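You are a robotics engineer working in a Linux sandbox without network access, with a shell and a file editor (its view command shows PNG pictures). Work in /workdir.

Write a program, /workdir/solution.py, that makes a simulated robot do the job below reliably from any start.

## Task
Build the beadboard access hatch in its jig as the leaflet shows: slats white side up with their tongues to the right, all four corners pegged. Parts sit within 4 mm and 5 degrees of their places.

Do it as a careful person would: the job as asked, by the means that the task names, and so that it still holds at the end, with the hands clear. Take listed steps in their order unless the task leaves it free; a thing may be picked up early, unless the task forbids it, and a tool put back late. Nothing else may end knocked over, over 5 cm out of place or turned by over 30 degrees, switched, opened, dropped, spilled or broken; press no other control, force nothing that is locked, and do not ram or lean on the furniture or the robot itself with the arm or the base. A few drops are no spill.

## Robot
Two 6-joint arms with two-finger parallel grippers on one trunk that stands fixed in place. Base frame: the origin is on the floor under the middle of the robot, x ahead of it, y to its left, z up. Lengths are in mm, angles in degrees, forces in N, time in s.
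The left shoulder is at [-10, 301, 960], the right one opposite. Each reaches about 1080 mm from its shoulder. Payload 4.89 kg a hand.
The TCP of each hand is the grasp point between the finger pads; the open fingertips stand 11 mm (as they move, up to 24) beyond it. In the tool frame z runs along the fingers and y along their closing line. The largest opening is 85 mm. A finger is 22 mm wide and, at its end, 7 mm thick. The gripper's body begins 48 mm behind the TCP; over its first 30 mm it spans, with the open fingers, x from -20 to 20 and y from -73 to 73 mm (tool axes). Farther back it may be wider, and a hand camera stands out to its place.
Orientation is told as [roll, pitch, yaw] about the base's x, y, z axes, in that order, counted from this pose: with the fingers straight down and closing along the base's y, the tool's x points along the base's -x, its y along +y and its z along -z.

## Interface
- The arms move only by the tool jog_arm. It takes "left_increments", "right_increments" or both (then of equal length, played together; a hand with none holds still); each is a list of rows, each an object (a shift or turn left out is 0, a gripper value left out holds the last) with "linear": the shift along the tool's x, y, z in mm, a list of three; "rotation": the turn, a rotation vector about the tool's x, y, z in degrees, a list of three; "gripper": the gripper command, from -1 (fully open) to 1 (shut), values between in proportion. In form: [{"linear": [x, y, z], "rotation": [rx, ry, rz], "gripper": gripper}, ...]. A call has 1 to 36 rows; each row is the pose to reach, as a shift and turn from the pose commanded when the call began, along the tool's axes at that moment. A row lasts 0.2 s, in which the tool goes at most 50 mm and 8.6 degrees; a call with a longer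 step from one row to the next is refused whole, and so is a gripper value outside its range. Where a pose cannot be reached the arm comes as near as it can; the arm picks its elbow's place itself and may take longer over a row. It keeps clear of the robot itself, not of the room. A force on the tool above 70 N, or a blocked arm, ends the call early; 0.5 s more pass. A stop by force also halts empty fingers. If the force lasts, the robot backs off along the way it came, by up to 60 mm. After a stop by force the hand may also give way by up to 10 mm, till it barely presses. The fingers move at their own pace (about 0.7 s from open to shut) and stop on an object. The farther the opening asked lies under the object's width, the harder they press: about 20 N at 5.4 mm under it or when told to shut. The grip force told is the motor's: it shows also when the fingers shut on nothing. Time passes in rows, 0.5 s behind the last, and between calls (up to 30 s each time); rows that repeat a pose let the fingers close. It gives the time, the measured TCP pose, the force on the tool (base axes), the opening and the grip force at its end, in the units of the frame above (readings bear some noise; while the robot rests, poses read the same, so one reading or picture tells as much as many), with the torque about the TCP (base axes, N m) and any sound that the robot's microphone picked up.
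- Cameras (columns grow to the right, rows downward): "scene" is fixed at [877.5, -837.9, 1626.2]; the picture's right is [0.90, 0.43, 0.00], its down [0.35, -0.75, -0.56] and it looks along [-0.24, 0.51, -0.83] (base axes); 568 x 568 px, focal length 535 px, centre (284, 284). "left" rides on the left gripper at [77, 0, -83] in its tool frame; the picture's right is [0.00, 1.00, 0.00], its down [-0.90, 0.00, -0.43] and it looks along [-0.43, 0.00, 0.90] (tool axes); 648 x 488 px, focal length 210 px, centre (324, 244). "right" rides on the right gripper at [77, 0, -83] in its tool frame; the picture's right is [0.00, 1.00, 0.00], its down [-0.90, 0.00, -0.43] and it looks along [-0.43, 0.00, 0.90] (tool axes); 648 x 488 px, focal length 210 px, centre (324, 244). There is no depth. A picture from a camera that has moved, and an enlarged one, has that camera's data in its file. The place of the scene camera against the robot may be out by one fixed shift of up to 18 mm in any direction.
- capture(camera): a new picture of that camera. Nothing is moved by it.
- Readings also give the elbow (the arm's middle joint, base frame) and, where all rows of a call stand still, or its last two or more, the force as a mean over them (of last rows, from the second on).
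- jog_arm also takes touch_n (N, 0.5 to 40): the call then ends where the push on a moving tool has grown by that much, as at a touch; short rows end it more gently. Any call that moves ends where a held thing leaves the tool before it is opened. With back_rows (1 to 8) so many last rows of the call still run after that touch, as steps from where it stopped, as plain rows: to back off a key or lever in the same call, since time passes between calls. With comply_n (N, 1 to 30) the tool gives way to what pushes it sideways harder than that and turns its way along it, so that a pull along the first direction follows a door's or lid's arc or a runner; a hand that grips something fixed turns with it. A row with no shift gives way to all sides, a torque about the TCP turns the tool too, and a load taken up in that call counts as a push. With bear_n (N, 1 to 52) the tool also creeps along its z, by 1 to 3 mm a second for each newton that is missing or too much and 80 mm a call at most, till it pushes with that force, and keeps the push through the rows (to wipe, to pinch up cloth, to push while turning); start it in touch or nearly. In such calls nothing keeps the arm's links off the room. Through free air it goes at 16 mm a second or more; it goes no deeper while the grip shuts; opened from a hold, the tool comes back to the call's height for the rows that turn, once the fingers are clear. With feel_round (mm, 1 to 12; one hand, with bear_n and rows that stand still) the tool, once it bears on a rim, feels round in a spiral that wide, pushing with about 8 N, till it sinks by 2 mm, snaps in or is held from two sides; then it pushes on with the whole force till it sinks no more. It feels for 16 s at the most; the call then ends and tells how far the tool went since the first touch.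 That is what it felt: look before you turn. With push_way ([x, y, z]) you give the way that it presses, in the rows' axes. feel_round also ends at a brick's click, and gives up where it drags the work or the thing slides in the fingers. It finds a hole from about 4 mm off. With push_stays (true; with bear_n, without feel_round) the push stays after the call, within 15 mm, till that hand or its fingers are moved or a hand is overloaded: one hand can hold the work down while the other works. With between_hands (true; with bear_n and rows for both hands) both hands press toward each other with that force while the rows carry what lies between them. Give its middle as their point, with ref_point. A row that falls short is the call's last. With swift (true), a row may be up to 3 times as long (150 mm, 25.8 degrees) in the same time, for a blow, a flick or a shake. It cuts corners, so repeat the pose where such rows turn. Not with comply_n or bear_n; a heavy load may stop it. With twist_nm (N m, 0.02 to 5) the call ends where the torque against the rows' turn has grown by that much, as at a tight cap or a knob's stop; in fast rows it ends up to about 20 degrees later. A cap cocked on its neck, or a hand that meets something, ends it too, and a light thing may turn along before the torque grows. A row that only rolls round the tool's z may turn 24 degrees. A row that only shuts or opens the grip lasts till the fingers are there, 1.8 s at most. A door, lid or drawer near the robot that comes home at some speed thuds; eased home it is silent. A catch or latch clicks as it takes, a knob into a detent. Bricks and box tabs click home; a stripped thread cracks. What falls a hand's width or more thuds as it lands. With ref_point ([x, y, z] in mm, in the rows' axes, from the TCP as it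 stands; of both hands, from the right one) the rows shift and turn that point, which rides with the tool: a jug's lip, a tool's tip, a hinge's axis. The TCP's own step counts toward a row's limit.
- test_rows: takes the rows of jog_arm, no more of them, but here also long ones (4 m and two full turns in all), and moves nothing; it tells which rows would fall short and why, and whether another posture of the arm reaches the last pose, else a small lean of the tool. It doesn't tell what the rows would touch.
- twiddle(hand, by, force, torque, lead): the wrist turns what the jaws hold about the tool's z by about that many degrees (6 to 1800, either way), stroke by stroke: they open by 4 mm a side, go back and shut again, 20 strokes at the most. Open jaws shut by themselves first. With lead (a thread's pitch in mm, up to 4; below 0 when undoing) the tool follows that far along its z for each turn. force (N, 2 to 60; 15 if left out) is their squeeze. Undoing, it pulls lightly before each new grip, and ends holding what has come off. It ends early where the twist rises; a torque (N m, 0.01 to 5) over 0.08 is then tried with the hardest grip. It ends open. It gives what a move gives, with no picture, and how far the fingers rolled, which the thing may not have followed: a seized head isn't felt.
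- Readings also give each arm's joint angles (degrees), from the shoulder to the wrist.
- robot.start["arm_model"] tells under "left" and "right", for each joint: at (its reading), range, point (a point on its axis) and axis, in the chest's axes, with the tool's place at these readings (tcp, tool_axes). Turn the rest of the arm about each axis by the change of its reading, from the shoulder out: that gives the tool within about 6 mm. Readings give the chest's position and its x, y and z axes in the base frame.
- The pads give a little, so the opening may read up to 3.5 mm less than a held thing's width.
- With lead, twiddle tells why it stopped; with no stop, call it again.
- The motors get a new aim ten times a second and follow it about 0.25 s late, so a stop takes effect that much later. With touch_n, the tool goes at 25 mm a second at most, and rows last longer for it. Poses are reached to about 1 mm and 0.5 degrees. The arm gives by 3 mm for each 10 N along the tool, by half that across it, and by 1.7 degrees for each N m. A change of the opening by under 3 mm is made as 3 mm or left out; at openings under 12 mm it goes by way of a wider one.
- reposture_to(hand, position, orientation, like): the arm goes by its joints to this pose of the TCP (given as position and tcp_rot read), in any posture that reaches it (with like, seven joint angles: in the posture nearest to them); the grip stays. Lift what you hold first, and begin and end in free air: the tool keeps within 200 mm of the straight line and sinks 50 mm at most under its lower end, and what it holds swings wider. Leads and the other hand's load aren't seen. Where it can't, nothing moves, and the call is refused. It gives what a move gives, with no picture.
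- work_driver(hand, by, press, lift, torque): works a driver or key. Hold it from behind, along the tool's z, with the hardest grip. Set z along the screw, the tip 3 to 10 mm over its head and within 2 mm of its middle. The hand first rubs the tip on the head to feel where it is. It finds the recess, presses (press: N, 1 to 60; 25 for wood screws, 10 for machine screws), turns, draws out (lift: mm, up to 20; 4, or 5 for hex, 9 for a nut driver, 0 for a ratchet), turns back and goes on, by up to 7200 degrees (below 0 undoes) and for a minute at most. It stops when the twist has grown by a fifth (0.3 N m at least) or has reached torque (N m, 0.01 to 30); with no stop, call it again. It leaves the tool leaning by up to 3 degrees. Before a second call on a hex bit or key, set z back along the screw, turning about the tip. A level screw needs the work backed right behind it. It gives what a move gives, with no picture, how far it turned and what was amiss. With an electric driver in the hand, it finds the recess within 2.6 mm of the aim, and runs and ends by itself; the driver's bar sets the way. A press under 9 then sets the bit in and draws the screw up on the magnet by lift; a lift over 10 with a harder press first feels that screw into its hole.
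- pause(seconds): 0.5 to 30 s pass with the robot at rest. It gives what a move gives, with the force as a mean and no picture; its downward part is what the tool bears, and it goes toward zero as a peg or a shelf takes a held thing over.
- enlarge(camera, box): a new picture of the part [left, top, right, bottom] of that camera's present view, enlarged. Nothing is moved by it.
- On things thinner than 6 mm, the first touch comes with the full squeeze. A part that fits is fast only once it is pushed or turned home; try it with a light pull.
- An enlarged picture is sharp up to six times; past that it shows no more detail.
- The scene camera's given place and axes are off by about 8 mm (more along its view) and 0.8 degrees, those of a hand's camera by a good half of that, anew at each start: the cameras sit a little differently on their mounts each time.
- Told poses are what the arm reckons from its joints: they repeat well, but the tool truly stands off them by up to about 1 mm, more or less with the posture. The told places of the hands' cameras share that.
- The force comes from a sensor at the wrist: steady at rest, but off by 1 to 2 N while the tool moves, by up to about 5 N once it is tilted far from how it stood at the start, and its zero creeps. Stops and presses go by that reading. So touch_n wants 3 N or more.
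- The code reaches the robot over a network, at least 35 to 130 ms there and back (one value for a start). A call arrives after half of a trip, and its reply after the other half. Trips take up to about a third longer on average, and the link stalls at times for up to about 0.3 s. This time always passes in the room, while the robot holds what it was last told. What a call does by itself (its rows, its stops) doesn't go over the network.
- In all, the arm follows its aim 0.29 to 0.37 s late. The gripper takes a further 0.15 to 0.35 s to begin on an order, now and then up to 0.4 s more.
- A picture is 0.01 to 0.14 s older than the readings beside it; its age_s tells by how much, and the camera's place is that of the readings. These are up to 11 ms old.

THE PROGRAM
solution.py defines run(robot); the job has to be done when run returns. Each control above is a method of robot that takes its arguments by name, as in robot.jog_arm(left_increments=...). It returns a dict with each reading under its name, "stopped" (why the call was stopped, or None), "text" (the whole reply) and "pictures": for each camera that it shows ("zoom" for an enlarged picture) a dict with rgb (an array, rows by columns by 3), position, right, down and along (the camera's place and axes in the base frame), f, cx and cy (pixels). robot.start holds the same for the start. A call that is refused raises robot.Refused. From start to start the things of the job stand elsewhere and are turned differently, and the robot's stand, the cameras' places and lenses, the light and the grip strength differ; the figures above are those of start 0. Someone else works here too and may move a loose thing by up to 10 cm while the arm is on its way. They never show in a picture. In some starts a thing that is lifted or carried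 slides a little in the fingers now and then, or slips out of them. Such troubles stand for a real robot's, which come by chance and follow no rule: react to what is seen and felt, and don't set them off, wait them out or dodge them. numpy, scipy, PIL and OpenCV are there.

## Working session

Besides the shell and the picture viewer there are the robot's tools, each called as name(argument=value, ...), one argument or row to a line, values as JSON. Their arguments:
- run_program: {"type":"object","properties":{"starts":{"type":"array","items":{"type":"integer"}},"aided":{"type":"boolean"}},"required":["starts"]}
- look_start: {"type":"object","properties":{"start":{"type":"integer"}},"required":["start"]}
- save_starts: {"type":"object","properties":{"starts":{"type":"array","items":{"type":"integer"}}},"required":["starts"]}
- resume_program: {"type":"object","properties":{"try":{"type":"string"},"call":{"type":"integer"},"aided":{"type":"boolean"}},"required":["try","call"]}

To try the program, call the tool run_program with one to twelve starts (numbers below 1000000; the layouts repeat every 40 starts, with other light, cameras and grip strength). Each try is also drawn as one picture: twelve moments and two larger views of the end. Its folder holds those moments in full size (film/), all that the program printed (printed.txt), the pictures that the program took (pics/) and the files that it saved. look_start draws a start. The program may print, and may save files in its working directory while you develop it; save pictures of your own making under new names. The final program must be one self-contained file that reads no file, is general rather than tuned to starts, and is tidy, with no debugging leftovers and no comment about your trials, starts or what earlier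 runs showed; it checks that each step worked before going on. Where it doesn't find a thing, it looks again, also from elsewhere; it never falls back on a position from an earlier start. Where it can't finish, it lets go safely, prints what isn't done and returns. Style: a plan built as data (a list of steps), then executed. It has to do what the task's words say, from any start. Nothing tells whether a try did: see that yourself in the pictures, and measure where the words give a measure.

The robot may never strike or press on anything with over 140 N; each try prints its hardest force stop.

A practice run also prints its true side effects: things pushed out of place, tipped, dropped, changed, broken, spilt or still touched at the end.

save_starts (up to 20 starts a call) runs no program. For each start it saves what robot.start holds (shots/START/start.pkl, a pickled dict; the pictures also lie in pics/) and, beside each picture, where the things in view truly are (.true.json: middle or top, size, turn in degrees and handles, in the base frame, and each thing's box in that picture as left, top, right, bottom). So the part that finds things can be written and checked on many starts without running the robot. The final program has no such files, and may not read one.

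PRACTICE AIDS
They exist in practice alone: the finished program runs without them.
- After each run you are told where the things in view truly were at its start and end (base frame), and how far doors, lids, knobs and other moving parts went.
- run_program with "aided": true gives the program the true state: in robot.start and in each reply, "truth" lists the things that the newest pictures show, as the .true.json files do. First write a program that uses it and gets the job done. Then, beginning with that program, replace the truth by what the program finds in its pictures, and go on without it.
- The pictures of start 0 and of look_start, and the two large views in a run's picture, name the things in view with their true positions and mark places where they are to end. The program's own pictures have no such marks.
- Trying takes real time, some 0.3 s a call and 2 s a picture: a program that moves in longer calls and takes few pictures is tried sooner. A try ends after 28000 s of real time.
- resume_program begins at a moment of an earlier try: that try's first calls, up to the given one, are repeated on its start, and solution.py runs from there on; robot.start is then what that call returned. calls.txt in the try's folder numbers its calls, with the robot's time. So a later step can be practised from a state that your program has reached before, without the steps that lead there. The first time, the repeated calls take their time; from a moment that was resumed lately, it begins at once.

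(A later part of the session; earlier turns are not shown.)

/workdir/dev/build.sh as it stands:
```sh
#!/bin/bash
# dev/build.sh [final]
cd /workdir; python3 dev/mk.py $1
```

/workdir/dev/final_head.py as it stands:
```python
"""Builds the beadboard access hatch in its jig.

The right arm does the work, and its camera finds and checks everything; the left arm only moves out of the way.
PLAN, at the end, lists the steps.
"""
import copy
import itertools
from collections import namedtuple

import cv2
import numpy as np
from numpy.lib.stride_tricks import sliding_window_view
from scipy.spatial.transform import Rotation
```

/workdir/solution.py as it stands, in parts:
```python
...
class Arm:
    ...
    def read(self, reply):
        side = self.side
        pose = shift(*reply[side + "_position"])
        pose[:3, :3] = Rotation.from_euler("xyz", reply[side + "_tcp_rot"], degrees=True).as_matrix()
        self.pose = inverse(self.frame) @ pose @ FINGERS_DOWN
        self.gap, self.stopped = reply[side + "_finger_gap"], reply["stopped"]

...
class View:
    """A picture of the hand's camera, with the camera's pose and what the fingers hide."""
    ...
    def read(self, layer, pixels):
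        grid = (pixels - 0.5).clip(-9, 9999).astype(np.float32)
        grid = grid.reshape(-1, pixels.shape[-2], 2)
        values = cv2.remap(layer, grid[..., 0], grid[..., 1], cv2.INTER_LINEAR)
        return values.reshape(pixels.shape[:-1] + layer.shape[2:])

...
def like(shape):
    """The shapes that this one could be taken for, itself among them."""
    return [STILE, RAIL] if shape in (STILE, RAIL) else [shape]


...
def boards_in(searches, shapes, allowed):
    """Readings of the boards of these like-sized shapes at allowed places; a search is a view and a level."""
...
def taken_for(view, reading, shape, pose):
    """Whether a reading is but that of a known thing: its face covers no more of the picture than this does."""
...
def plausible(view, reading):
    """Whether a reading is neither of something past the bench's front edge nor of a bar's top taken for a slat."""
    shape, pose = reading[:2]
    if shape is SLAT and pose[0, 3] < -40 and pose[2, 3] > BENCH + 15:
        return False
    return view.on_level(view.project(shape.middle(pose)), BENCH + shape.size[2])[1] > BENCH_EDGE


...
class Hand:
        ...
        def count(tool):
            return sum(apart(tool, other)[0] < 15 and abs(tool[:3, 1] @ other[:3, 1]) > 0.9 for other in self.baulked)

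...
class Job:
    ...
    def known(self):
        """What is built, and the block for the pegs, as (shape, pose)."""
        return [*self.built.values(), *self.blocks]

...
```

```bash
cd /workdir && sed -n 900,1360p solution.py
```

```text
def tool_on(shape, pose, grip):
    """The tool's pose for a grip across a board: the closing line level, the fingertips at its grip height."""
    _, width, height = shape.size
    tips = shape.grip_height - height / 2 - width / 2 * abs(np.sin(np.radians(roll(pose))))
    middle = pose @ shift(z=height / 2) @ turn(x=-roll(pose))
    return middle @ hand_at(grip.along, 0, (9.0 if on_edge(pose) else tips) + tip_length(shape.width(pose)), grip.yaw)


def best_grip(shape, pose, yaw, obstacles):
    """The grip near a board's middle that leaves the fingers most room, with its merit."""
    def merit(grip):
        room = clearance(tool_on(shape, pose, grip), shape.width(pose) + grip.room, obstacles)
        return min(room, 3.0) + grip.room / 10 - abs(grip.along) / 30

    grips = [Grip(yaw, along, room) for along in (0, -15, 15, -30, 30) for room in (9, 5)]
    return max((merit(grip), grip) for grip in grips)


def way_clear(view, shape, pose, obstacles):
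    """The way to draw a board aside: off what it leans on, away from other things and from the bench's edge."""
    def merit(side, brightness):
        xs = np.linspace(-0.5, 0.5, 9) * shape.size[0]
        ahead = apply(at_height(levelled(pose), shape.middle(pose)[2]), box_corners(xs, side * np.arange(30, 55, 12), (0,)))
        hindered = distance_to(obstacles, ahead) < 0 or ahead[:, 1].mean() < BENCH_EDGE
        return -5 * hindered - side * roll(pose) / 10 - np.nan_to_num(brightness) / 100

    return 24 * max(zip((-1, 1), shape.beside(view, pose)), key=lambda option: merit(*option))[0] * pose[:2, 1]


def head_grips(pose, slant):
    """Ways to hold a peg so that it can then be set upright into a hole, as (tool pose, width held, drawback).

    A `slant` below zero is the lean that the hand needs at that hole.
    """
    head, axis = pose[:3, 3], pose[:3, 2]
    tilt = np.degrees(np.arccos(axis[2]))
    if tilt == 0:
        return [(hand_at(*head, yaw, slant) @ shift(z=depth - tip_length(15)), 15, abs(yaw - 90) / 300 + (9 - depth) / 6)
                for yaw in range(-45, 181, 15) for depth in (9.0, 6.0, 3.0)]
    grips = []
    for (yaw, sign), lean in itertools.product(((0, 1), (180, -1)), range(-30, 56, 3)):
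        yaw += np.degrees(np.arctan2(axis[1], axis[0]))
        angle = lean - sign * tilt
        for aside in (0.0, 3.0, 6.0) if -43 < angle < (slant or 43) else ():
            tool = hand_at(*head, yaw, lean) @ shift(np.sign(lean) * aside, 0, 3 + abs(angle) / 40 - tip_length(15))
            grips.append((tool, 15, abs(angle) / 40 + aside / 5 + abs(lean) / 100))
    return grips


def rough_grips(pose):
    """Ways to hold a peg just to lay it down elsewhere, as (tool pose, width held, drawback)."""
    points = apply(pose, np.vstack([PEG.head, rings(*((4, z) for z in np.linspace(PEG.tip, -4, 12)))]))
    depths = (5.5, 3.0, -12.0) if pose[2, 2] < -0.97 else (5.5, 3.0)  # one on its head may be held by its tip
    grips = []
    for yaw, aside, depth in itertools.product(range(-45, 135, 9), (0, -4, 4, -7, 7), depths):
        tool = hand_at(*pose[:3, 3], yaw) @ shift(aside, 0, depth - tip_length(15))
        x, y, z = apply(inverse(tool), points).T
        ys = y[(np.abs(x) < 11.5) & (z < tip_length(15) + 1)]
        skew = abs(tool[:3, 1] @ pose[:3, 2])
        drawback = 3 * skew * np.sqrt(1 - min(skew, 1) ** 2) + skew + abs(aside) / 7 + (5.5 - depth) / 5
        width = np.ptp(ys)
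        grips.append((tool @ shift(0, ys.min() + width / 2, tip_length(15) - tip_length(width)), width, drawback))
    return grips


def roomiest(grips, obstacles):
    """Of these grips, the best that leaves the hand room: its tool pose, opening and clearance."""
    options = [(tool, width + room, clearance(tool, width + room, obstacles), drawback - room / 15)
               for tool, width, drawback in grips for room in (4, 7, 12)]
    return max(options, key=lambda o: min(o[2], 3.0) + 3 * min(o[2] - 1, 0) - o[3], default=(None, 0, -np.inf))[:3]


def upright(held, tip, yaw):
    """The tool's pose, at this yaw, that holds the peg upright with its tip at a point."""
    axis = FINGERS_DOWN[:3, :3] @ held[:3, 2]
    righting = np.cross(axis, [0, 0, 1])
    righting *= np.degrees(np.arccos(axis[2].clip(-1, 1))) / (np.linalg.norm(righting) + 1e-9)
    tool = turn(z=yaw) @ turn(*righting) @ FINGERS_DOWN
    return shift(*tip - apply(tool @ held, [0, 0, PEG.tip])) @ tool


# ---------------------------------------------------------------- seeing and handling

SKY = 41.0        # above this height the hand and its load clear the hatch and its seated pegs
OVER_PEGS = 62.0  # and above this one, a peg that is not yet pressed home
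SHUT = 0.0


class Hand:
    """The working arm with its camera: looks, takes, carries and lets go."""

    def __init__(self, robot):
        self.robot, self.arm = robot, Arm(robot, "right")
        self.mount = np.eye(4)              # how the camera truly sits
        self.lens = self.floor_red = None
        self.load = self.held = None        # the kind of thing in the fingers, and its pose in the tool's frame
        self.asked = SHUT                   # the opening asked for to squeeze it
        self.baulked = []                   # the grips for which the fingers did not get down

    @property
    def carried(self):
        return self.arm.pose @ self.held

    def holds(self):
        return self.load is not None and self.arm.gap > self.asked + 3

    def picture(self):
        picture = self.robot.capture(camera="right")["pictures"]["right"]
        view = View(picture, self.arm.pose, self.arm.gap, self.arm.frame, self.mount)
        self.lens = view, inverse(view.tool) @ view.camera
        return view

    def close_up(self, point, radius):
        """An enlarged picture of what lies within a radius of the point."""
        view, seat = self.lens
        camera = self.arm.pose @ seat
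        height, width = view.clear.shape
        half = np.clip(radius * view.f / apply(inverse(camera), point)[2], height / 12, height / 2)
        half = np.array([half * width / height, half])
        middle = np.clip(view.project(point, camera), half, [width, height] - half)
        box = [int(round(v)) for v in (*middle - half, *middle + half)]
        picture = self.robot.enlarge(camera="right", box=box)["pictures"]["zoom"]
        view = View(picture, self.arm.pose, self.arm.gap, self.arm.frame, self.mount)
        return view

    def aloft(self, tool):
        """The same pose, raised if need be till the hand and its load pass over everything."""
        points = hand_points(15)
        if self.load is not None:
            points = np.vstack([points, self.load.box(self.held)])
        return raised(tool, max(0.0, SKY - apply(tool, points)[:, 2].min()))

    def travel(self, target, gap=None):
        """Goes up, over and down to the target. The hand turns upright and well in front of the leaflet."""
        arm, way = self.arm, []
        if apart(arm.aim, target)[1] > 10 or np.linalg.norm((target - arm.aim)[:2, 3]) > 15:
            way = [self.aloft(arm.aim), self.aloft(target)]
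        if abs(arm.yaw_of(target) - arm.yaw_of(arm.aim)) > 30:
            way[1:1] = [self.aloft(hand_at(min(T[0, 3], 300), min(T[1, 3], 10), T[2, 3], arm.yaw_of(T))) for T in way]
        way = [T for T, after in zip(way, way[1:] + [target]) if max(apart(T, after)) > 0.5]
        arm.fly(*way, target, gap=gap)

    def look(self, pose, gap=85):
        self.travel(pose, gap)
        return self.picture()

    def find_jig(self):
        """Finds the jig, and with it how the camera sits; from then on the arm works in the jig's frame."""
        arm = self.arm
        arm.work_in(inverse(arm.frame))
        arm.fly(at_height(arm.aim, max(1060.0, arm.aim[2, 3])))
        for x, y, yaw in ((620, -200, 0), (700, -350, 45), (560, -120, 90), (720, -260, 0)):
            arm.fly(hand_at(x, y, 1060, yaw))
            jig = jig_in(self.picture(), 752.0)
            if jig is not None:
                break
        else:
            raise Trouble("the jig was not found")
        arm.work_in(jig)
        poses = hand_at(140, 0, 150), hand_at(125, -60, 120, -90, 25), hand_at(50, 0, 120, 180, 25), hand_at(125, 30, 130, 90)
        views = [self.look(pose) for pose in poses]

        def calibrate(pose, height_spread, reaches):
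            for view in views:
                view.camera = view.told
            numbers, support = fit(JIG, views, lambda n: pose @ shift(*n[:3]) @ turn(z=n[3]),
                                   (20, 20, height_spread, 3, 6, 6, 6, 1, 1, 1), reaches, lambda n: nudge(n[4:]))
            if support < 0.6:
                raise Trouble("the jig's edges were not clear")
            return pose @ shift(*numbers[:3]) @ turn(z=numbers[3]), nudge(numbers[4:])

        jig, self.mount = calibrate(np.eye(4), 10, (14, 8, 4, 3, 2, 1.5))
        on_plate = jig @ hand_at(150, 0, PLATE_TOP + tip_length(SHUT), 90)
        self.travel(raised(on_plate, 8), SHUT)
        if not arm.touches(raised(on_plate, -6), pace=1.5):
            raise Trouble("the jig's plate was not felt")
        jig = raised(jig, arm.pose[2, 3] - on_plate[2, 3])
        arm.fly(raised(arm.aim, 40))
        jig, self.mount = calibrate(jig, 0.1, (10, 6, 4, 3, 2, 1.5))
        self.floor_red = floor_redness(views, jig)
        arm.work_in(jig)

    def take(self, shape, pose, tool, opening, asked):
        """Comes down round a thing from just over it, shuts the fingers and lifts it."""
        arm = self.arm
        touched = arm.touches(tool, 5.0, 3.0)
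        if arm.pose[2, 3] > tool[2, 3] + (1.5 if touched else 5.0):
            self.baulked.append(tool)
            raise Missed(f"the fingers did not get down round the {shape.name}")
        shut = arm.open_to(asked)
        self.load, self.held, self.asked = shape, inverse(arm.pose) @ pose, asked
        if not shut or not self.holds() or arm.gap > opening - 1.5:
            self.let_go(opening)
            raise Missed(f"the fingers did not get the {shape.name}")
        arm.fly(raised(arm.aim, 30), pace=15.0)

    def unbaulked(self, grips):
        """The same grips, with a large drawback added to those like one for which the fingers did not get down."""
        def count(tool):
            return sum(apart(tool, other)[0] < 15 and abs(tool[:3, 1] @ other[:3, 1]) > 0.9 for other in self.baulked)

        return [(tool, width, drawback + 8 * count(tool)) for tool, width, drawback in grips]

    def let_go(self, gap):
        self.arm.open_to(gap)
        self.load = None
        self.arm.move(self.arm.aim @ shift(z=-25))

    def put_down(self, pose):
        """Sets the load down in this pose and lets go; tells whether the place was free."""
        tool = pose @ inverse(self.held)
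        self.travel(self.aloft(tool))
        self.arm.touches(raised(tool, -8), 4.0, 4.0)
        if self.arm.pose[2, 3] > tool[2, 3] + (18 if self.load is PEG else 8):
            return False
        self.let_go(self.arm.gap + (20 if self.load is not PEG and on_edge(self.held) else 9))
        return True

    def gets_at(self, shape, pose, yaw):
        """Whether the arm reaches a board with the hand at this yaw to it."""
        tools = (tool_on(shape, pose, Grip(yaw, along, 0)) for along in (-15, 15))
        return all(self.arm.reaches(raised(tool, height)) for tool in tools for height in (0, 60))

    def within_reach(self, shape, pose):
        return self.gets_at(shape, pose, 0) or self.gets_at(shape, pose, 180)

    def draw_nearer(self, shape, pose):
        """Draws a board that is too far off to grip toward the bench's front."""
        way = next((way for way in range(20, 240, 20) if self.within_reach(shape, shift(y=15 - way) @ pose)), 120)
        self.draw(shape, pose, (0, -way))

    def draw(self, shape, pose, way):
        """Sets two fingertips lightly on a board and draws it along."""
        arm = self.arm
        along = (heading(pose) + 90) % 180 - 90
        leaning = (along - 90, 46) if abs(along) < 25 else (-90, 14)
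        stances = [(along + 90, 46, 0), (along - 90, 46, 0), *((*leaning, lean) for lean in range(20, 51, 5)), (-110, 14, 50)]
        for yaw, opening, lean in stances:
            tool = hand_at(*apply(pose, (0, 0, shape.size[2])), yaw, lean) @ shift(11 * (lean > 0), 0, -tip_length(opening))
            if arm.reaches(tool) and arm.reaches(self.aloft(tool)) and arm.reaches(shift(*way) @ tool):
                break
        else:
            raise Trouble(f"the {shape.name} is out of reach")
        self.travel(raised(tool, 18), opening)
        if not arm.touches(raised(tool, -20), 4.0):
            raise Trouble(f"the {shape.name} is not where it was seen")
        arm.move(raised(arm.aim, -1.5))
        arm.touches(shift(*way) @ arm.aim, 15.0, 5.0)
        arm.fly(self.aloft(arm.aim))

    def take_board(self, shape, pose, yaw, obstacles, again):
        """Takes a board with the hand at this yaw to it; gives where it lay.

        One that is missed `again`, or for want of room, is drawn aside.
        """
        for _ in range(3):
            _, grip = best_grip(shape, pose, yaw, obstacles)
            view = self.look(raised(tool_on(shape, pose, grip), 52), shape.size[1] + 12)
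            kind, seen, *_ = read_board(view, like(shape), pose, (8, 5, 5, 6, 6, 5), (9, 5, 3, 2, 1.5)) or (None, pose)
            mistaken = kind is None or kind is not shape and not on_edge(seen)
            if mistaken or distance_to(obstacles, shape.middle(seen)[None]) < -1:
                raise Trouble(f"the {shape.name} is not where it was seen")
            settled = max(apart(pose, seen)) < 8
            pose = levelled(seen) if slope(seen) < 2.5 else seen
            if settled:
                break
        else:
            raise Trouble(f"the {shape.name} could not be made out")
        tool, width = tool_on(shape, pose, grip), shape.width(pose)
        self.arm.fly(raised(tool, shape.box(pose)[:, 2].max() + 5 - tool[2, 3] + tip_length(width)), gap=width + grip.room)
        try:
            self.take(shape, pose, tool, width + grip.room, width - 12)
        except Missed:
            if again or clearance(tool, width + grip.room, obstacles) < 0:
                self.arm.fly(self.aloft(self.arm.aim))
                self.draw(shape, pose, way_clear(view, shape, pose, obstacles))
            raise
        return pose

    def see_board(self):
        """Looks how the board sits in the fingers now."""
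        view = self.picture()
        fits = (refine(self.load.outline, [view], self.carried @ turn(y=pitch), (8, 1, 3, 1.5, 6, 1), (9, 5, 3, 2, 1.5))
                for pitch in (0, -10, 10))
        pose = next((pose for pose, support in fits if support > 0.6), None)
        if pose is None or not self.holds():
            raise Trouble(f"the {self.load.name} is not in the fingers as it should be")
        self.held = inverse(view.tool) @ pose

    def regrip(self, height):
        """Lets go of the board, which lies on the jig's floor, and takes it anew with the fingertips at this height."""
        arm, width = self.arm, self.load.size[1]
        pose = at_height(levelled(self.carried), 0.0)
        arm.open_to(width + 6)
        arm.move(hand_at(*arm.pose[:2, 3], height + tip_length(width), heading(arm.pose @ FINGERS_DOWN)))
        arm.open_to(self.asked)
        self.held = inverse(arm.pose) @ pose
        self.see_board()

    def slant_at(self, x, y):
        """The least lean toward the robot with which the hand works at this place."""
        return next((lean for lean in (0, -9, -18) if self.arm.reaches(
            hand_at(x, y, OVER_PEGS, 90, lean) @ shift(z=-tip_length(SHUT)))), -24)

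    def pointing(self, point, radius):
        """The tool's pose in which the shut fingertips rest on a flat spot of this radius."""
        lean = self.slant_at(*point[:2])
        return raised(hand_at(*point, 90, lean), -radius * np.radians(lean)) @ shift(z=-tip_length(SHUT))

    def push(self, tips, way, force):
        """Pushes with the shut fingers, whose tips come down at the given point; gives where they stop."""
        arm = self.arm
        tool = self.pointing(tips, 11.0)
        self.travel(raised(tool, OVER_PEGS - tips[2]), SHUT)
        arm.fly(raised(tool, HATCH_TOP + 5 - tips[2]))
        if arm.touches(tool, 5.0, 4.0):
            raise Trouble("the fingers met something on their way down")
        arm.touches(shift(*way) @ tool, force)
        end = apply(arm.pose, (0, 0, tip_length(SHUT)))
        back = shift(*-4 * np.divide(way, np.linalg.norm(way))) @ arm.aim
        arm.move(back, raised(back, OVER_PEGS - tips[2]))
        return end

    def find_peg(self, near, from_left=False):
        """The pose of the peg near this point, from two close views; None if they show none."""
        over = hand_at(near[0], near[1], max(near[2], 8.0) + 58, 0 if from_left or near[1] > 20 else 90)
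        views = []
        for pose in (over @ shift(x=-CAMERA_ON_TOOL[0]), over):
            self.travel(pose, 60)
            views.append(self.close_up(near, 38))
        return read_peg(views, near, self.floor_red)

    def take_peg(self, pose, tool, opening):
        self.travel(raised(tool, 26), opening)
        self.take(PEG, pose, tool, opening, SHUT)

    def draw_peg(self, pose, end, obstacles):
        """Draws a lying peg along x by the rim of its head, till that is at `end`; gives about where it is then."""
        arm, (x, y, z), along = self.arm, pose[:3, 3], np.sign(pose[0, 2])
        behind = (hand_at(x - 24 * along, y + aside, z + 3.8 + tip_length(SHUT), 90) for aside in range(-7, 8))
        start = max(behind, key=lambda tool: clearance(tool, SHUT, obstacles))
        self.travel(raised(start, 26), SHUT)
        if not arm.touches(start, 4.0, 3.0):
            arm.touches(shift(end - x + 13 * along) @ start, 7.0, 4.0)
        near = np.array([arm.pose[0, 3] + 11 * along, y, z])
        arm.move(raised(shift(-3 * along) @ arm.aim, 26))
        return near

    def see_peg(self, view, felt):
        """Looks how the peg sits in the fingers now. One view leaves open how far it is from the camera:
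        unless its height was just felt, it is taken to have slid along its axis rather than across."""
        across, axis = np.array([0.0, 1.0, 0.0]), self.held[:3, 2] * [1, 0, 1]
        axis /= np.linalg.norm(axis)
        start = shift(self.held[0, 3], 0, self.held[2, 3])
        start[:3, :3] = np.transpose([np.cross(across, axis), across, axis])
        spread = (2.5, 0.7, 0.3, 1.5, 8, 0) if felt else (0.6, 0.7, 4, 1.5, 8, 0)
        fits = [refine(PEG, [view], view.tool @ start @ shift(z=-slid) @ turn(y=pitch), spread, (5, 4, 3, 2, 1.2))
                for slid in ((0,) if felt else (0, 5)) for pitch in (0, -14, 14)]
        pose, support = max(fits, key=lambda found: round(found[1], 1))
        if not self.holds():
            raise Trouble("the peg is no longer in the fingers")
        self.held = inverse(view.tool) @ pose if support > 0.5 else start


# ---------------------------------------------------------------- the job

Part = namedtuple("Part", "name shape pose")
Corner = namedtuple("Corner", "name stile hole")

LEFT_STILE = Part("left stile", STILE, shift(22.5) @ turn(z=90))
RIGHT_STILE = Part("right stile", STILE, shift(227.5) @ turn(z=-90))
RAILS = [Part("near rail", RAIL, shift(125, -87.5) @ turn(z=180)), Part("far rail", RAIL, shift(125, 87.5))]
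SLATS = [Part(f"{rank} slat", SLAT, shift(60.5 + 42.2 * n, 0, PLATE_TOP) @ turn(z=90))
         for n, rank in enumerate(("first", "second", "third", "fourth"))]
CORNERS = [Corner("far left corner", LEFT_STILE, (32, 91.5, HATCH_TOP)),
           Corner("far right corner", RIGHT_STILE, (218, 91.5, HATCH_TOP)),
           Corner("near left corner", LEFT_STILE, (32, -91.5, HATCH_TOP)),
           Corner("near right corner", RIGHT_STILE, (218, -91.5, HATCH_TOP))]

BAR_VIEWS = [hand_at(-150, -20, 280), hand_at(-260, -20, 260, 180), hand_at(-180, -100, 200), hand_at(-180, 60, 200),
             hand_at(120, -40, 260)]
SLAT_VIEWS = [hand_at(300, -30, 190, 180, 25), hand_at(290, -140, 150, 180, 25), hand_at(300, 40, 150, 180, 25),
              hand_at(120, -40, 260, 180)]
PEG_VIEWS = [hand_at(170, -130, 190, 90), hand_at(-10, -50, 190, 90), hand_at(330, -60, 190, 90),
             hand_at(150, 60, 230, 90), hand_at(-180, -60, 220, 90)]
HATCH_VIEWS = [hand_at(125, 35, 170, 90), hand_at(110, 0, 200, 60)]
HEAD_WAY = -60.0  # the heading of a lying peg with which the leaning hand best gets at its head


def on_bench(x, y):
    return within(x, y, (-450, 640), (-260, 175)) & ~within(x, y, (-100, 640), (145, 175))


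def on_hatch(x, y):
    return within(x, y, (0, 250), (-110, 110))


def in_the_way(pose):
    """Whether a thing lies on the jig or in front of it."""
    return bool(within(*pose[:2, 3], (-40, 320), (-260, 175)))


def count_near(points, point, radius):
    return sum(np.linalg.norm((point - other)[:2]) < radius for other in points)


def engaged(part, pose):
    """Whether a board has begun to slide into this part's place, so that lifting it would lift the rest."""
    x, y, z = (pose - part.pose)[:3, 3]
    way = 222 - part.pose[0, 3] if part.shape is SLAT else 23
    return -4 < x < way and abs(y) < 6 and abs(z) < 4 and apart(pose, part.pose)[1] < 8


class Job:
    """The steps of the job. A step that raises Trouble can be begun anew after `recover`."""

    def __init__(self, robot):
        self.robot, self.hand = robot, Hand(robot)
        self.arm = self.hand.arm
        self.mishaps = Trouble, ValueError, robot.Refused
        self.built = {}       # the parts that are in their places, by name, as (shape, pose)
        self.vacated = []     # where boards lay flat, as (shape, pose): room to set things down
        self.setbacks = 0     # how often the present step has gone wrong
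        self.tried = []       # the places of things reached for in vain
        self.strewn = []      # the places where loose pegs were seen or put down
        self.left_at = None   # where the fingers lost or put down a thing that is yet to be built in
        self.released = None  # the pose in which they let go of the part that is yet to be seated
        self.stuck = set()    # the corners whose holes have a peg in them
        self.blocks = []      # the block in which pegs may stand, if there is one, as (shape, pose)

    def attempt(self, title, step, details):
        """Carries a step out, with a few fresh beginnings; tells whether it worked."""
        for self.setbacks in range(12):
            try:
                step(self, *details)
                return True
            except self.mishaps as trouble:
                print(f"Trouble with '{title}': {trouble}")
                self.recover()
        return False

    def recover(self):
        """Leaves the hand empty and in free air."""
        hand = self.hand
        for put_away in (self.set_aside, self.set_aside, self.stand_clear):
            try:
                if hand.load is not None:
                    self.left_at = hand.carried
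                if hand.holds():
                    put_away()
                hand.load = None
                self.arm.fly(hand.aloft(self.arm.aim))
                return
            except self.mishaps as trouble:
                print("Trouble with freeing the hand:", trouble)

    def get_ready(self):
        other = Arm(self.robot, "left")
        other.fly(at_height(other.aim, max(1100.0, other.aim[2, 3])), hand_at(300, 520, 1150))
        self.hand.find_jig()
        view = self.hand.look(PEG_VIEWS[0])
```

```bash
cd /workdir && sed -n 1360,1830p solution.py
```

```text
        view = self.hand.look(PEG_VIEWS[0])
        pegs = [view.on_level(pixel, 8.0) for _, pixel in peg_patches(view, self.hand.floor_red)]
        bare = view.without(box_corners((-13, 13), (-13, 13), (-12, 20)) + peg for peg in pegs)
        blocks = boards_in([(bare, BENCH)], [BLOCK], lambda x, y: within(x, y, (0, 250), (-250, -135)))
        self.blocks = [(BLOCK, at_height(levelled(block.pose), BENCH)) for block in blocks[:1]]

    def stand_clear(self):
        """Sets down on the spot what the fingers may hold, and lifts the hand."""
        if self.hand.holds():
            self.arm.touches(at_height(self.arm.aim, BENCH), 4.0, 4.0)
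            self.hand.let_go(self.arm.gap + 9)
        self.arm.move(raised(self.arm.aim, 40))

    # ------------------------------------------------------------ finding and fetching

    def known(self):
        """What is built, and the block for the pegs, as (shape, pose)."""
        return [*self.built.values(), *self.blocks]

    def obstacles(self):
        return FIXTURES + [solid_of(shape, pose) for shape, pose in self.known()]

    def unbuilt(self, view):
        return view.without(shape.box(pose, 1.0) for shape, pose in self.known())

    def views(self, poses):
        """Views from these poses, or from as near as the arm gets; after a mishap, first of where the thing was left."""
        if self.left_at is not None:
            x, y = self.left_at[:2, 3]
            poses = [hand_at(x, y + 50, 190, 90), hand_at(x + 50, y, 190), *poses]
        for pose in poses:
            near = [T for T in (shift(y=-back) @ pose for back in (0, 40, 80)) if self.arm.reaches(T)]
            if near:
                yield self.hand.look(near[0])

    def tries_at(self, point):
        return count_near(self.tried, point, 12)

    def loose_boards(self, view, shape):
        """The boards like this shape in a view. After a setback they are also sought on the jig and on the hatch."""
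        searches = [(self.unbuilt(view), BATTEN_TOP if shape is SLAT else BENCH)]
        if self.setbacks:
            holes = [hole for kind, pose in self.built.values() if kind in like(STILE) for hole in apply(pose, kind.marks[:, 0])]
            plugged = view.without(hole + box_corners((-6, 6), (-6, 6), (0,)) for hole in holes)
            searches += [(self.unbuilt(view), FENCE_TOP), (plugged, HATCH_TOP)]
        boards = [(board.shape, board.pose) for board in boards_in(searches, like(shape), on_bench)
                  if plausible(view, board) and not any(taken_for(view, board, *known) for known in self.known())]
        return boards

    def choose_board(self, shape, yaw):
        """The loose board of this shape that is best to take: its pose and the obstacles round it.

        A board that the fingers have lost comes first, as it may lie in the way.
        """
        options = []
        for view in self.views(SLAT_VIEWS if shape is SLAT else BAR_VIEWS):
            boards = self.loose_boards(view, shape)
            for pose in (pose for kind, pose in boards if kind is shape):
                others = [board for board in boards if board[1] is not pose]
                obstacles = self.obstacles() + [solid_of(*other) for other in others]
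                if self.hand.within_reach(shape, pose):
                    merit = best_grip(shape, pose, yaw, obstacles)[0]
                else:
                    merit = -1 - 12 * any(within(*(other - pose)[:2, 3], (-150, 150), (-300, 0)) for _, other in others)
                merit += 12 * in_the_way(pose) - 5 * self.tries_at(pose[:3, 3]) - pose[1, 3] / 500
                if self.left_at is not None and not in_the_way(pose) and apart(pose, self.left_at)[0] > 130:
                    merit -= 8
                options.append((merit, pose, obstacles))
            if any(merit > -3 for merit, _, _ in options):
                break
        if not options:
            raise Trouble(f"no loose {shape.name} was found")
        return max(options, key=lambda option: option[0])[1:]

    def free_places(self, shape):
        """Where a thing of this shape may be put down, the best first."""
        def drawback(spot):
            tool = hand_at(*spot[:2, 3], 14, HEAD_WAY, 54)
            handy = self.arm.reaches(tool) and clearance(tool, 27, self.obstacles()) > 0
            return count_near(self.strewn, spot[:3, 3], 55) > 0, not handy, abs(spot[1, 3] + 80)

        places = [pose for kind, pose in self.vacated[::-1] if kind is not SLAT or shape is SLAT]
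        if shape is PEG:
            return sorted((place @ shift(x) for place in places for x in (0, -70, 70)), key=drawback)
        return places + [shift(260) @ turn(z=90)] * (RIGHT_STILE.name not in self.built)

    def lying_at(self, place):
        """The poses in which the load may be let go so that it comes to lie at this place, the best first."""
        hand = self.hand
        if hand.load is PEG:  # as nearly lying as may be
            leaning = {lean: hand_at(0, 0, 0, 0, lean) @ hand.held for lean in range(0, 46, 15)}
            pose = leaning[min(leaning, key=lambda lean: abs(leaning[lean][2, 2] - 0.15) + lean / 300)]
            pose = turn(z=HEAD_WAY - np.degrees(np.arctan2(pose[1, 2], pose[0, 2]))) @ pose
            poses = [shift(*(place - pose)[:3, 3]) @ pose]
        elif on_edge(hand.carried):  # tipped so far that it falls flat
            poses = [hand.load.rolled(place @ shift(y=8 * side), roll(hand.carried) + 50 * side) for side in (1, -1)]
        else:
            poses = [place @ turn(x=roll(hand.carried))]
        return [raised(pose, place[2, 3] - hand.load.box(pose)[:, 2].min()) for pose in poses]

    def set_aside(self):
        """Puts what the fingers hold down where a board has lain."""
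        hand, shape = self.hand, self.hand.load
        for place in self.free_places(shape):
            place = place @ turn(z=180 * (abs(heading(inverse(place) @ hand.carried)) > 90))
            for pose in self.lying_at(place):
                tool = pose @ inverse(hand.held)
                if clearance(tool, 24, [LEAFLET]) > 0 and self.arm.reaches(hand.aloft(tool)) and hand.put_down(pose):
                    self.left_at = pose
                    self.strewn += [pose[:3, 3]] * (shape is PEG)
                    return
        raise Trouble(f"there is no room to put the {shape.name} down")

    def fetch(self, part, yaw):
        """Takes a loose board with the hand at this yaw to it. One that lies awkwardly is first laid down elsewhere."""
        hand, shape = self.hand, part.shape
        for _ in range(5):
            pose, obstacles = self.choose_board(shape, yaw)
            if engaged(part, pose):
                self.released = pose
                raise Trouble(f"the {part.name} is in its grooves already")
            if not hand.within_reach(shape, pose):
                hand.draw_nearer(shape, pose)
                self.left_at = None
                continue
            direct = hand.gets_at(shape, pose, yaw)
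            self.tried.append(pose[:3, 3])
            pose = hand.take_board(shape, pose, yaw if direct else yaw + 180, obstacles, self.tries_at(pose[:3, 3]) > 1)
            self.tried.pop()
            self.left_at = None
            if direct and abs(roll(pose)) < 6:
                if slope(pose) < 2.5 and pose[2, 3] < BATTEN_TOP + 2 and not in_the_way(pose):
                    self.vacated.append((shape, pose))
                return
            self.set_aside()
        raise Trouble(f"the {shape.name} cannot be taken as it lies")

    def bring(self, part, place, yaw):
        """Fetches a board for this part and holds it over a place, with the hand at this yaw."""
        hand = self.hand
        self.fetch(part, round(yaw - heading(place)) % 360)
        hand.see_board()
        hand.travel(at_height(place, 33) @ inverse(hand.held))
        hand.see_board()

    # ------------------------------------------------------------ building

    def lower(self, place, above, force):
        """Lowers the board to the jig's floor; where it catches, it is tried a little aside."""
        hand, arm = self.hand, self.arm
        if hand.carried[2, 3] > above + 5 and arm.touches(at_height(place, above) @ inverse(hand.held), 8.0, 4.0):
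            self.recover()
            self.left_at = place
            raise Trouble("the board was stopped over the jig")
        for _ in range(6):
            arm.line_up(at_height(place, above) @ inverse(hand.held))
            arm.touches(at_height(place, -6) @ inverse(hand.held), force)
            if abs(hand.carried[2, 3]) < 1.2 and hand.holds():
                return
            hand.see_board()
            caught = hand.carried
            if hand.load.box(caught)[:, 2].max() < hand.load.size[2] + 2.5 or arm.pose[2, 3] < tip_length(arm.gap) + 1:
                return
            if abs(caught[2, 0]) > 0.02:
                place = place @ shift(x=-0.8 * np.sign(caught[2, 0]))
            else:
                inward = np.sign(apply(inverse(place), (125, 0, 0))[1])
                place = place @ shift(y=0.7 * (inward if caught[2, 3] > PLATE_TOP + 1 else -inward))
            arm.move(raised(arm.aim, 10))
        raise Jammed(f"the {hand.load.name} does not go down into the jig")

    def slide(self, way, force):
        """Slides the board till it meets something; gives its pose then."""
        if not self.hand.holds():
            raise Trouble(f"the {self.hand.load.name} has slipped out of the fingers")
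        self.arm.touches(shift(*way) @ self.arm.aim, force)
        return self.hand.carried

    def leave(self):
        self.released, self.left_at = self.hand.carried, None
        self.hand.let_go(self.hand.load.size[1] + 7)

    def middle(self):
        """The y midway between the two rails."""
        return np.mean([self.built[rail.name][1][1, 3] for rail in RAILS])

    def lay_stile(self, part):
        place = shift(0.3) @ part.pose
        self.bring(part, place, 90)
        self.lower(place, 13, 10.0)
        self.arm.move(raised(self.arm.aim, 1))
        self.slide((-6, 0, 0), 5.0)
        self.leave()

    def slide_rail(self, part):
        side = np.sign(part.pose[1, 3])
        place = shift(31, -0.4 * side) @ part.pose
        self.bring(part, place, 0)
        self.lower(place, 13, 10.0)
        self.arm.move(raised(self.arm.aim, 0.3))
        self.slide((0, 6 * side, 0), 8.0)
        for aside, up in ((0, 0), (-0.6, 0.4), (0.6, -0.4), (1.2, 0)):
            start = self.arm.aim
            if self.slide((-42, 0, 0), 8.0)[0, 3] < part.pose[0, 3] + 5:
                break
            self.arm.move(shift(0, aside * side, up) @ start)
        self.leave()

    def slide_slat(self, part):
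        hand, arm = self.hand, self.arm
        place = shift(238.5, self.middle()) @ turn(z=90)
        self.bring(part, place, 90)
        self.lower(place, 20, 5.0)
        tips = apply(inverse(hand.held), (0, 0, tip_length(arm.gap)))[2]
        if not 0.6 < tips < 3.5 or slope(hand.held) > 2:
            hand.regrip(SLAT.grip_height)
            self.lower(place, 4, 5.0)
        floor = arm.pose[2, 3]
        for up in (0, -0.7, 0.7, 0, -1.3, 1.3):
            start = at_height(place @ inverse(hand.held), floor + PLATE_TOP + up)
            arm.line_up(start)
            if self.slide((part.pose[0, 3] + 18 - place[0, 3], 0, 0), 10.0)[0, 3] < 215:
                return self.leave()
            arm.move(start)
        raise Jammed("the slat does not enter the rails' grooves")

    def slide_stile(self, part):
        hand, arm = self.hand, self.arm
        place = shift(30, self.middle()) @ part.pose
        self.bring(part, place, 90)
        self.lower(place, 20, 10.0)
        hand.regrip(18.3)
        floor = arm.aim[2, 3]
        arm.line_up(at_height(place @ inverse(hand.held), floor))
        for force in (12.0, 12.0, 15.0, 20.0):
            beyond = shift(-12, (arm.aim @ hand.held)[1, 3]) @ part.pose
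            arm.touches(at_height(beyond @ inverse(hand.held), floor), force)
            if hand.carried[0, 3] < part.pose[0, 3] + 5:
                break
            # One end has caught on its tenon. The other one leads and is in already: it finds the way.
            leading = np.sign(heading(inverse(place) @ hand.carried))
            eased = shift(*hand.carried[:2, 3] + [2.5, 0]) @ turn(z=heading(place))
            arm.move(at_height(eased @ inverse(hand.held), floor))
            self.slide((0, 3 * leading, 0), 5.0)
        self.leave()

    def see_in_jig(self, part):
        """The pose of the part that was let go in the jig."""
        shape, home = part.shape, part.pose
        there = shift(self.released[0, 3] - home[0, 3]) @ home
        guesses = [there, shift(-5) @ there, shift(5) @ there, at_height(levelled(self.released), home[2, 3]), home]
        end = shape.box(there)[:, 0].max()
        for tool in (hand_at(end - 15, 0.45 * home[1, 3] + 35, 105, 90), hand_at(end - 40, 0.45 * home[1, 3] + 10, 140, 90)):
            view = self.hand.look(tool)
            view = view if part is RIGHT_STILE else self.unbuilt(view)
            fits = [refine(shape.outline, [view], guess, (3, 3, 0, 0, 0, 1), (5, 3, 2, 1.5)) for guess in guesses]
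            pose, support = max(fits, key=lambda found: found[1] + shape.marked(view, found[0]))
            if support > 0.4 and shape.marked(view, pose) > 0.5 * shape.clear_mark:
                return pose
        self.released, self.left_at = None, home
        raise Trouble(f"the {part.name} is not seen in the jig")

    def spread_rails(self):
        """Pushes the rails that are built in out against their fences."""
        for side in (np.sign(rail.pose[1, 3]) for rail in RAILS if rail.name in self.built):
            self.hand.push((185, 47 * side, 19.5), (0, 12 * side, 0), 5.0)

    def square_up(self):
        """Pushes the rails that are built in home and against their fences."""
        for rail in RAILS:
            if rail.name in self.built:
                self.hand.push((252, rail.pose[1, 3], PLATE_TOP + 1.5), (-20, 0, 0), 12.0)
        self.spread_rails()

    def build_in(self, put_in, part):
        """Puts a board in, then pushes it home to the left till it is seen to lie in its place."""
        if self.released is None:
            try:
                put_in(self, part)
            except Jammed:
                self.recover()
                self.square_up()
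                raise
        home = part.pose
        half = np.ptp(part.shape.box(home)[:, 0]) / 2
        for force in (12.0, 20.0, 30.0, None):
            pose = self.see_in_jig(part)
            short = pose[0, 3] - home[0, 3]
            distance, angle = apart(pose, home)
            if distance < 3 and angle < 2 and (short < 1.3 or force is None):
                self.built[part.name], self.released = (part.shape, pose), None
                return
            if force:
                if short > 5 and (part is RIGHT_STILE or force > 12):
                    self.spread_rails()
                end = self.hand.push((pose[0, 3] + half + 15, home[1, 3], PLATE_TOP + 1.5), (-short - 22, 0, 0), force)
                self.released = shift(end[0] - half - 6 - pose[0, 3]) @ pose
        raise Trouble(f"the {part.name} does not go home")

    # ------------------------------------------------------------ pegging

    def loose_pegs(self):
        """Rough places of loose pegs, each with those of the pegs seen with it; any reached for in vain come last."""
        later = []
        for view in self.views(PEG_VIEWS):
            seated = [view.project(pose[:3, 3]) for shape, pose in self.built.values() if shape is PEG]
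            pixels = [pixel for _, pixel in peg_patches(view, self.hand.floor_red) if not count_near(seated, pixel, 10)]
            levels = [HATCH_TOP + 8 if on_hatch(*view.on_level(pixel, HATCH_TOP)[:2]) else 8.0 for pixel in pixels]
            places = [place for place in map(view.on_level, pixels, levels) if on_bench(*place[:2])]
            self.strewn += places
            for place in sorted(places, key=lambda place: (not on_hatch(*place[:2]), abs(place[0] - 170))):
                option = place, [other for other in places if other is not place]
                if self.tries_at(place):
                    later.append(option)
                else:
                    yield option
        yield from sorted(later, key=lambda option: self.tries_at(option[0]))

    def choose_peg(self):
        """The first loose peg that a close look confirms: its pose and the obstacles round it."""
        for near, others in self.loose_pegs():
            self.tried.append(near)
            pose = self.hand.find_peg(near, from_left=self.tries_at(near) % 2 == 0)
            if pose is not None and distance_to(self.obstacles(), pose[None, :3, 3]) > -3:
                self.left_at = None
                others = [place for place in others if not count_near([place], pose[:3, 3], 12)]
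                return pose, self.obstacles() + [solid((-10, 10), (-10, 10), (-20, 16), shift(*place)) for place in others]
        raise Trouble("no loose peg was found")

    def way_out(self, pose):
        """For a peg that lies aslant between the block and the jig, where a grip could wedge it, the x at which
        it is out of that slot; for any other, None."""
        for _, block in self.blocks:
            x, y = block[:2, 3]
            if within(*pose[:2, 3], (x - 100, x + 100), (y + 15, -BASE_Y)) and pose[2, 2] < 0.4 and abs(pose[1, 2]) > 0.2:
                return x + 118 * np.sign(pose[0, 2])
        return None

    def fetch_peg(self, hole):
        """Takes a peg for this hole by its head; one that lies awkwardly or was missed twice is first moved elsewhere."""
        hand = self.hand
        pose, obstacles = self.choose_peg()
        for moves in range(5):
            tool, opening, room = roomiest(head_grips(pose, hand.slant_at(*hole[:2])), obstacles)
            if room > 0.8 and self.arm.reaches(tool) and count_near(self.tried, pose[:3, 3], 20) < 3:
                return hand.take_peg(pose, tool, opening)
            if moves < 3 and self.way_out(pose) is not None:
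                near = hand.draw_peg(pose, self.way_out(pose), obstacles)
            else:
                hand.take_peg(pose, *roomiest(hand.unbaulked(rough_grips(pose)), obstacles)[:2])
                self.set_aside()
                near = self.left_at[:3, 3]
            pose = hand.find_peg(near)
            if pose is None:
                raise Trouble("the peg is not where it was moved to")
        raise Trouble("the peg cannot be gripped by its head")

    def set_peg(self, hole):
        """Sticks the held peg into the hole and lets go; gives where the hole was seen."""
        hand, arm = self.hand, self.arm

        def ease(yaw):
            tool = upright(hand.held, hole - [0, 0, 8], yaw)
            return arm.reaches(raised(tool, 21)), min(clearance(tool, 24, self.obstacles()), 4.0)

        yaw = max((90, 45, 135, 0, 180, -45, -90), key=ease)
        felt = False
        for aside in ((0, 0), (0, 0), (1.3, 0), (-1.3, 0), (0, 1.3), (0, -1.3)):
            hand.travel(upright(hand.held, hole + [0, 0, 13], yaw))
            view = hand.close_up(hole + [0, 0, 17], 32)
            hand.see_peg(view, felt)
            beside = view.without(apply(hand.carried, points) for points in (PEG.shank, PEG.head))
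            seen, support = refine(HOLE, [beside], shift(*hole), (2, 2, 0, 0, 0, 0), (3, 3, 2, 1.2))
            if support > 0.7:
                hole = seen[:3, 3]
            tool = upright(hand.held, hole + [*aside, 0], yaw)
            arm.line_up(tool, (0, 1), (0, 0, 1), (3.0, 4.0, 5.0, 2.5))
            deepest = min(19.0, apply(tool, hand_points(15))[:, 2].min() - HATCH_TOP - 1.5)
            arm.touches(at_height(arm.aim, tool[2, 3] - deepest), 12.0, 1.5)
            tip = apply(hand.carried, [0, 0, PEG.tip]) - hole
            sunk = tip[2] < -5.5
            if not sunk:
                arm.jog([arm.aim] * 2, bear_n=12, feel_round=3, push_way=(-arm.aim[2, :3]).tolist())
                tip = apply(hand.carried, [0, 0, PEG.tip]) - hole
                sunk = arm.stopped and tip[2] < -5.5
            if sunk and hand.holds():
                self.left_at = None
                hand.let_go(24)
                return hole
            hand.held, felt = hand.held @ shift(z=-tip[2]), True
        raise Trouble("the peg does not go into its hole")

    def close_joint(self, hole):
        """Brings the holes of stile and tenon into line: pushes the joint shut and its two ends flush."""
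        side = np.sign(hole[1])
        self.hand.push((272, 68 * side, FENCE_TOP + 1.5), (-32, 0, 0), 20.0)
        self.hand.push((hole[0], 130 * side, FENCE_TOP + 1.5), (0, -18 * side, 0), 8.0)

    def press_peg(self, hole):
        """Presses the peg in this hole home; tells whether it was found there."""
        hand, arm = self.hand, self.arm
        top = hand.pointing(hole + [0, 0, 4 + PEG.top], 5.5)
        for force in (10.0, 20.0, 30.0, 40.0, 10.0):
            hand.travel(raised(top, 26), SHUT)
            touched = arm.touches(raised(top, -8 - force / 2), force, 1.5)
            proud = arm.pose[2, 3] - top[2, 3]
            arm.move(raised(top, 26))
            if not touched or not -5 < proud < 19:
                return False
            if proud < 0.7:
                return True
            if force in (10.0, 30.0):
                self.close_joint(hole)
        raise Trouble("the peg does not go home")

    def heads_at(self, holes, tolerance):
        """Where the heads of the pegs in these holes are seen, or None if one is missing."""
        for tool in HATCH_VIEWS:
            view = self.hand.look(tool, SHUT)
            heads = [view.on_level(pixel, HATCH_TOP + 4) for _, pixel in peg_patches(view, self.hand.floor_red)]
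            heads = np.array([*heads, (np.inf,) * 3])
            misses = np.linalg.norm((heads - np.array(holes)[:, None])[..., :2], axis=2)
            if misses.min(1).max() < tolerance:
                return heads[misses.argmin(1)]
        return None

    def peg_corner(self, corner):
        hole = apply(self.built[corner.stile.name][1] @ inverse(corner.stile.pose), corner.hole)
        if corner.name not in self.stuck:
            self.fetch_peg(hole)
            hole = self.set_peg(hole)
            self.stuck.add(corner.name)
        if not self.press_peg(hole) or self.heads_at([hole], 7.0) is None:
            self.stuck.remove(corner.name)
            self.left_at = shift(*hole)
            raise Trouble("the peg is not in its hole")
        self.built[corner.name] = PEG, shift(*hole) @ shift(z=4)

    def inspect(self):
        """The four heads show how the hatch lies; if pegging has shifted it, it is pushed back to the left fence."""
        holes = np.array([corner.hole for corner in CORNERS])
        for _ in range(3):
            heads = self.heads_at(holes, 12.0)
            if heads is None:
                raise Trouble("not all four pegs are seen in their corners")
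            misses = (heads - holes)[:, :2]
            if misses[:, 0].mean() < 1.5 and np.linalg.norm(misses, axis=1).max() < 4:
                return
            self.hand.push((275, 0, PLATE_TOP + 1.5), (-35, 0, 0), 15.0)
        raise Trouble("the hatch does not lie in its place")


PLAN = [
    ("find the jig", Job.get_ready),
    ("lay the left stile into the jig", Job.build_in, Job.lay_stile, LEFT_STILE),
    *[(f"slide the {rail.name} into the left stile", Job.build_in, Job.slide_rail, rail) for rail in RAILS],
    *[(f"slide the {slat.name} into the grooves", Job.build_in, Job.slide_slat, slat) for slat in SLATS],
    ("spread the rails to the fences", Job.spread_rails),
    ("slide the right stile onto the tenons", Job.build_in, Job.slide_stile, RIGHT_STILE),
    *[(f"peg the {corner.name}", Job.peg_corner, corner) for corner in CORNERS],
    ("look the hatch over", Job.inspect),
]


def run(robot):
    job = Job(robot)
    for number, (title, step, *details) in enumerate(PLAN):
        if not job.attempt(title, step, details):
            print("Not done:", "; ".join(title for title, *_ in PLAN[number:]))
            break
    job.stand_clear()
```

```bash
cd /workdir && cat dev/mk.py; grep -n -A3 "view = View(picture" src/f_hand.py; grep -n -A5 "boards = \[(board.shape" src/g_job.py
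```

```text
import sys,glob,re,ast
mode=sys.argv[1] if len(sys.argv)>1 else ''
src="\n\n".join(open(f).read() for f in sorted(glob.glob('/workdir/src/[a-z]_*.py')))
if mode=='final':
    src="".join(l for l in src.splitlines(True) if not re.match(r'\s*(log\(|DBG\.)',l))
    out=open('/workdir/dev/final_head.py').read()+"\n"+src
else:
    out=open('/workdir/dev/head.py').read()+"\n\n"+src
    if mode.startswith('inject'): out+="\nINJECT_PEGS = %s\nINJECT_EDGE = %s\n"%(mode=='injectpegs',mode=='injectedge')+open('/workdir/dev/inject.py').read()
ast.parse(out); open('/workdir/solution.py','w').write(out); print(len(out.splitlines()),'lines')
28:        view = View(picture, self.arm.pose, self.arm.gap, self.arm.frame, self.mount)
29-        self.lens = view, inverse(view.tool) @ view.camera
30-        DBG.view(view)
31-        return view
--
43:        view = View(picture, self.arm.pose, self.arm.gap, self.arm.frame, self.mount)
44-        DBG.view(view)
45-        return view
46-
144:        boards = [(board.shape, board.pose) for board in boards_in(searches, like(shape), on_bench)
145-                  if plausible(view, board) and not any(taken_for(view, board, *known) for known in self.known())]
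146-        log("  seen", [(kind.name, *pose[:3, 3].round().tolist(), round(heading(pose)), round(slope(pose))) for kind, pose in boards])
147-        return boards
148-
149-    def choose_board(self, shape, yaw):
```

```bash
cd /workdir && python3 - <<'E'
p='dev/mk.py'
s=open(p).read()
s=s.replace("""    out=open('/workdir/dev/final_head.py')""","""    for a,b in (('''        view = View(picture, self.arm.pose, self.arm.gap, self.arm.frame, self.mount)
        return view
''','''        return View(picture, self.arm.pose, self.arm.gap, self.arm.frame, self.mount)
'''),('''        boards = [(board.shape, board.pose) for board in boards_in(searches, like(shape), on_bench)
                  if plausible(view, board) and not any(taken_for(view, board, *known) for known in self.known())]
        return boards
''','''        return [(board.shape, board.pose) for board in boards_in(searches, like(shape), on_bench)
                if plausible(view, board) and not any(taken_for(view, board, *known) for known in self.known())]
''')):
        assert src.count(a)==1,a
        src=src.replace(a,b)
    out=open('/workdir/dev/final_head.py')""")
open(p,'w').write(s)
E
dev/build.sh final && python3 dev/lint.py && python3 -m py_compile solution.py && cp solution.py /tmp/final_035.py && grep -n "open(\|import \|print(" solution.py; md5sum solution.py
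```

```text
1828 lines
unused in anywhere {'y'}
unused def run
unused in facing {'reach'}
longest line 129 over 130: 0
6:import copy
7:import itertools
8:from collections import namedtuple
10:import cv2
11:import numpy as np
12:from numpy.lib.stride_tricks import sliding_window_view
13:from scipy.spatial.transform import Rotation
1336:                print(f"Trouble with '{title}': {trouble}")
1353:                print("Trouble with freeing the hand:", trouble)
1826:            print("Not done:", "; ".join(title for title, *_ in PLAN[number:]))
f612262f689ae034b4e9b870e243297d  solution.py
```

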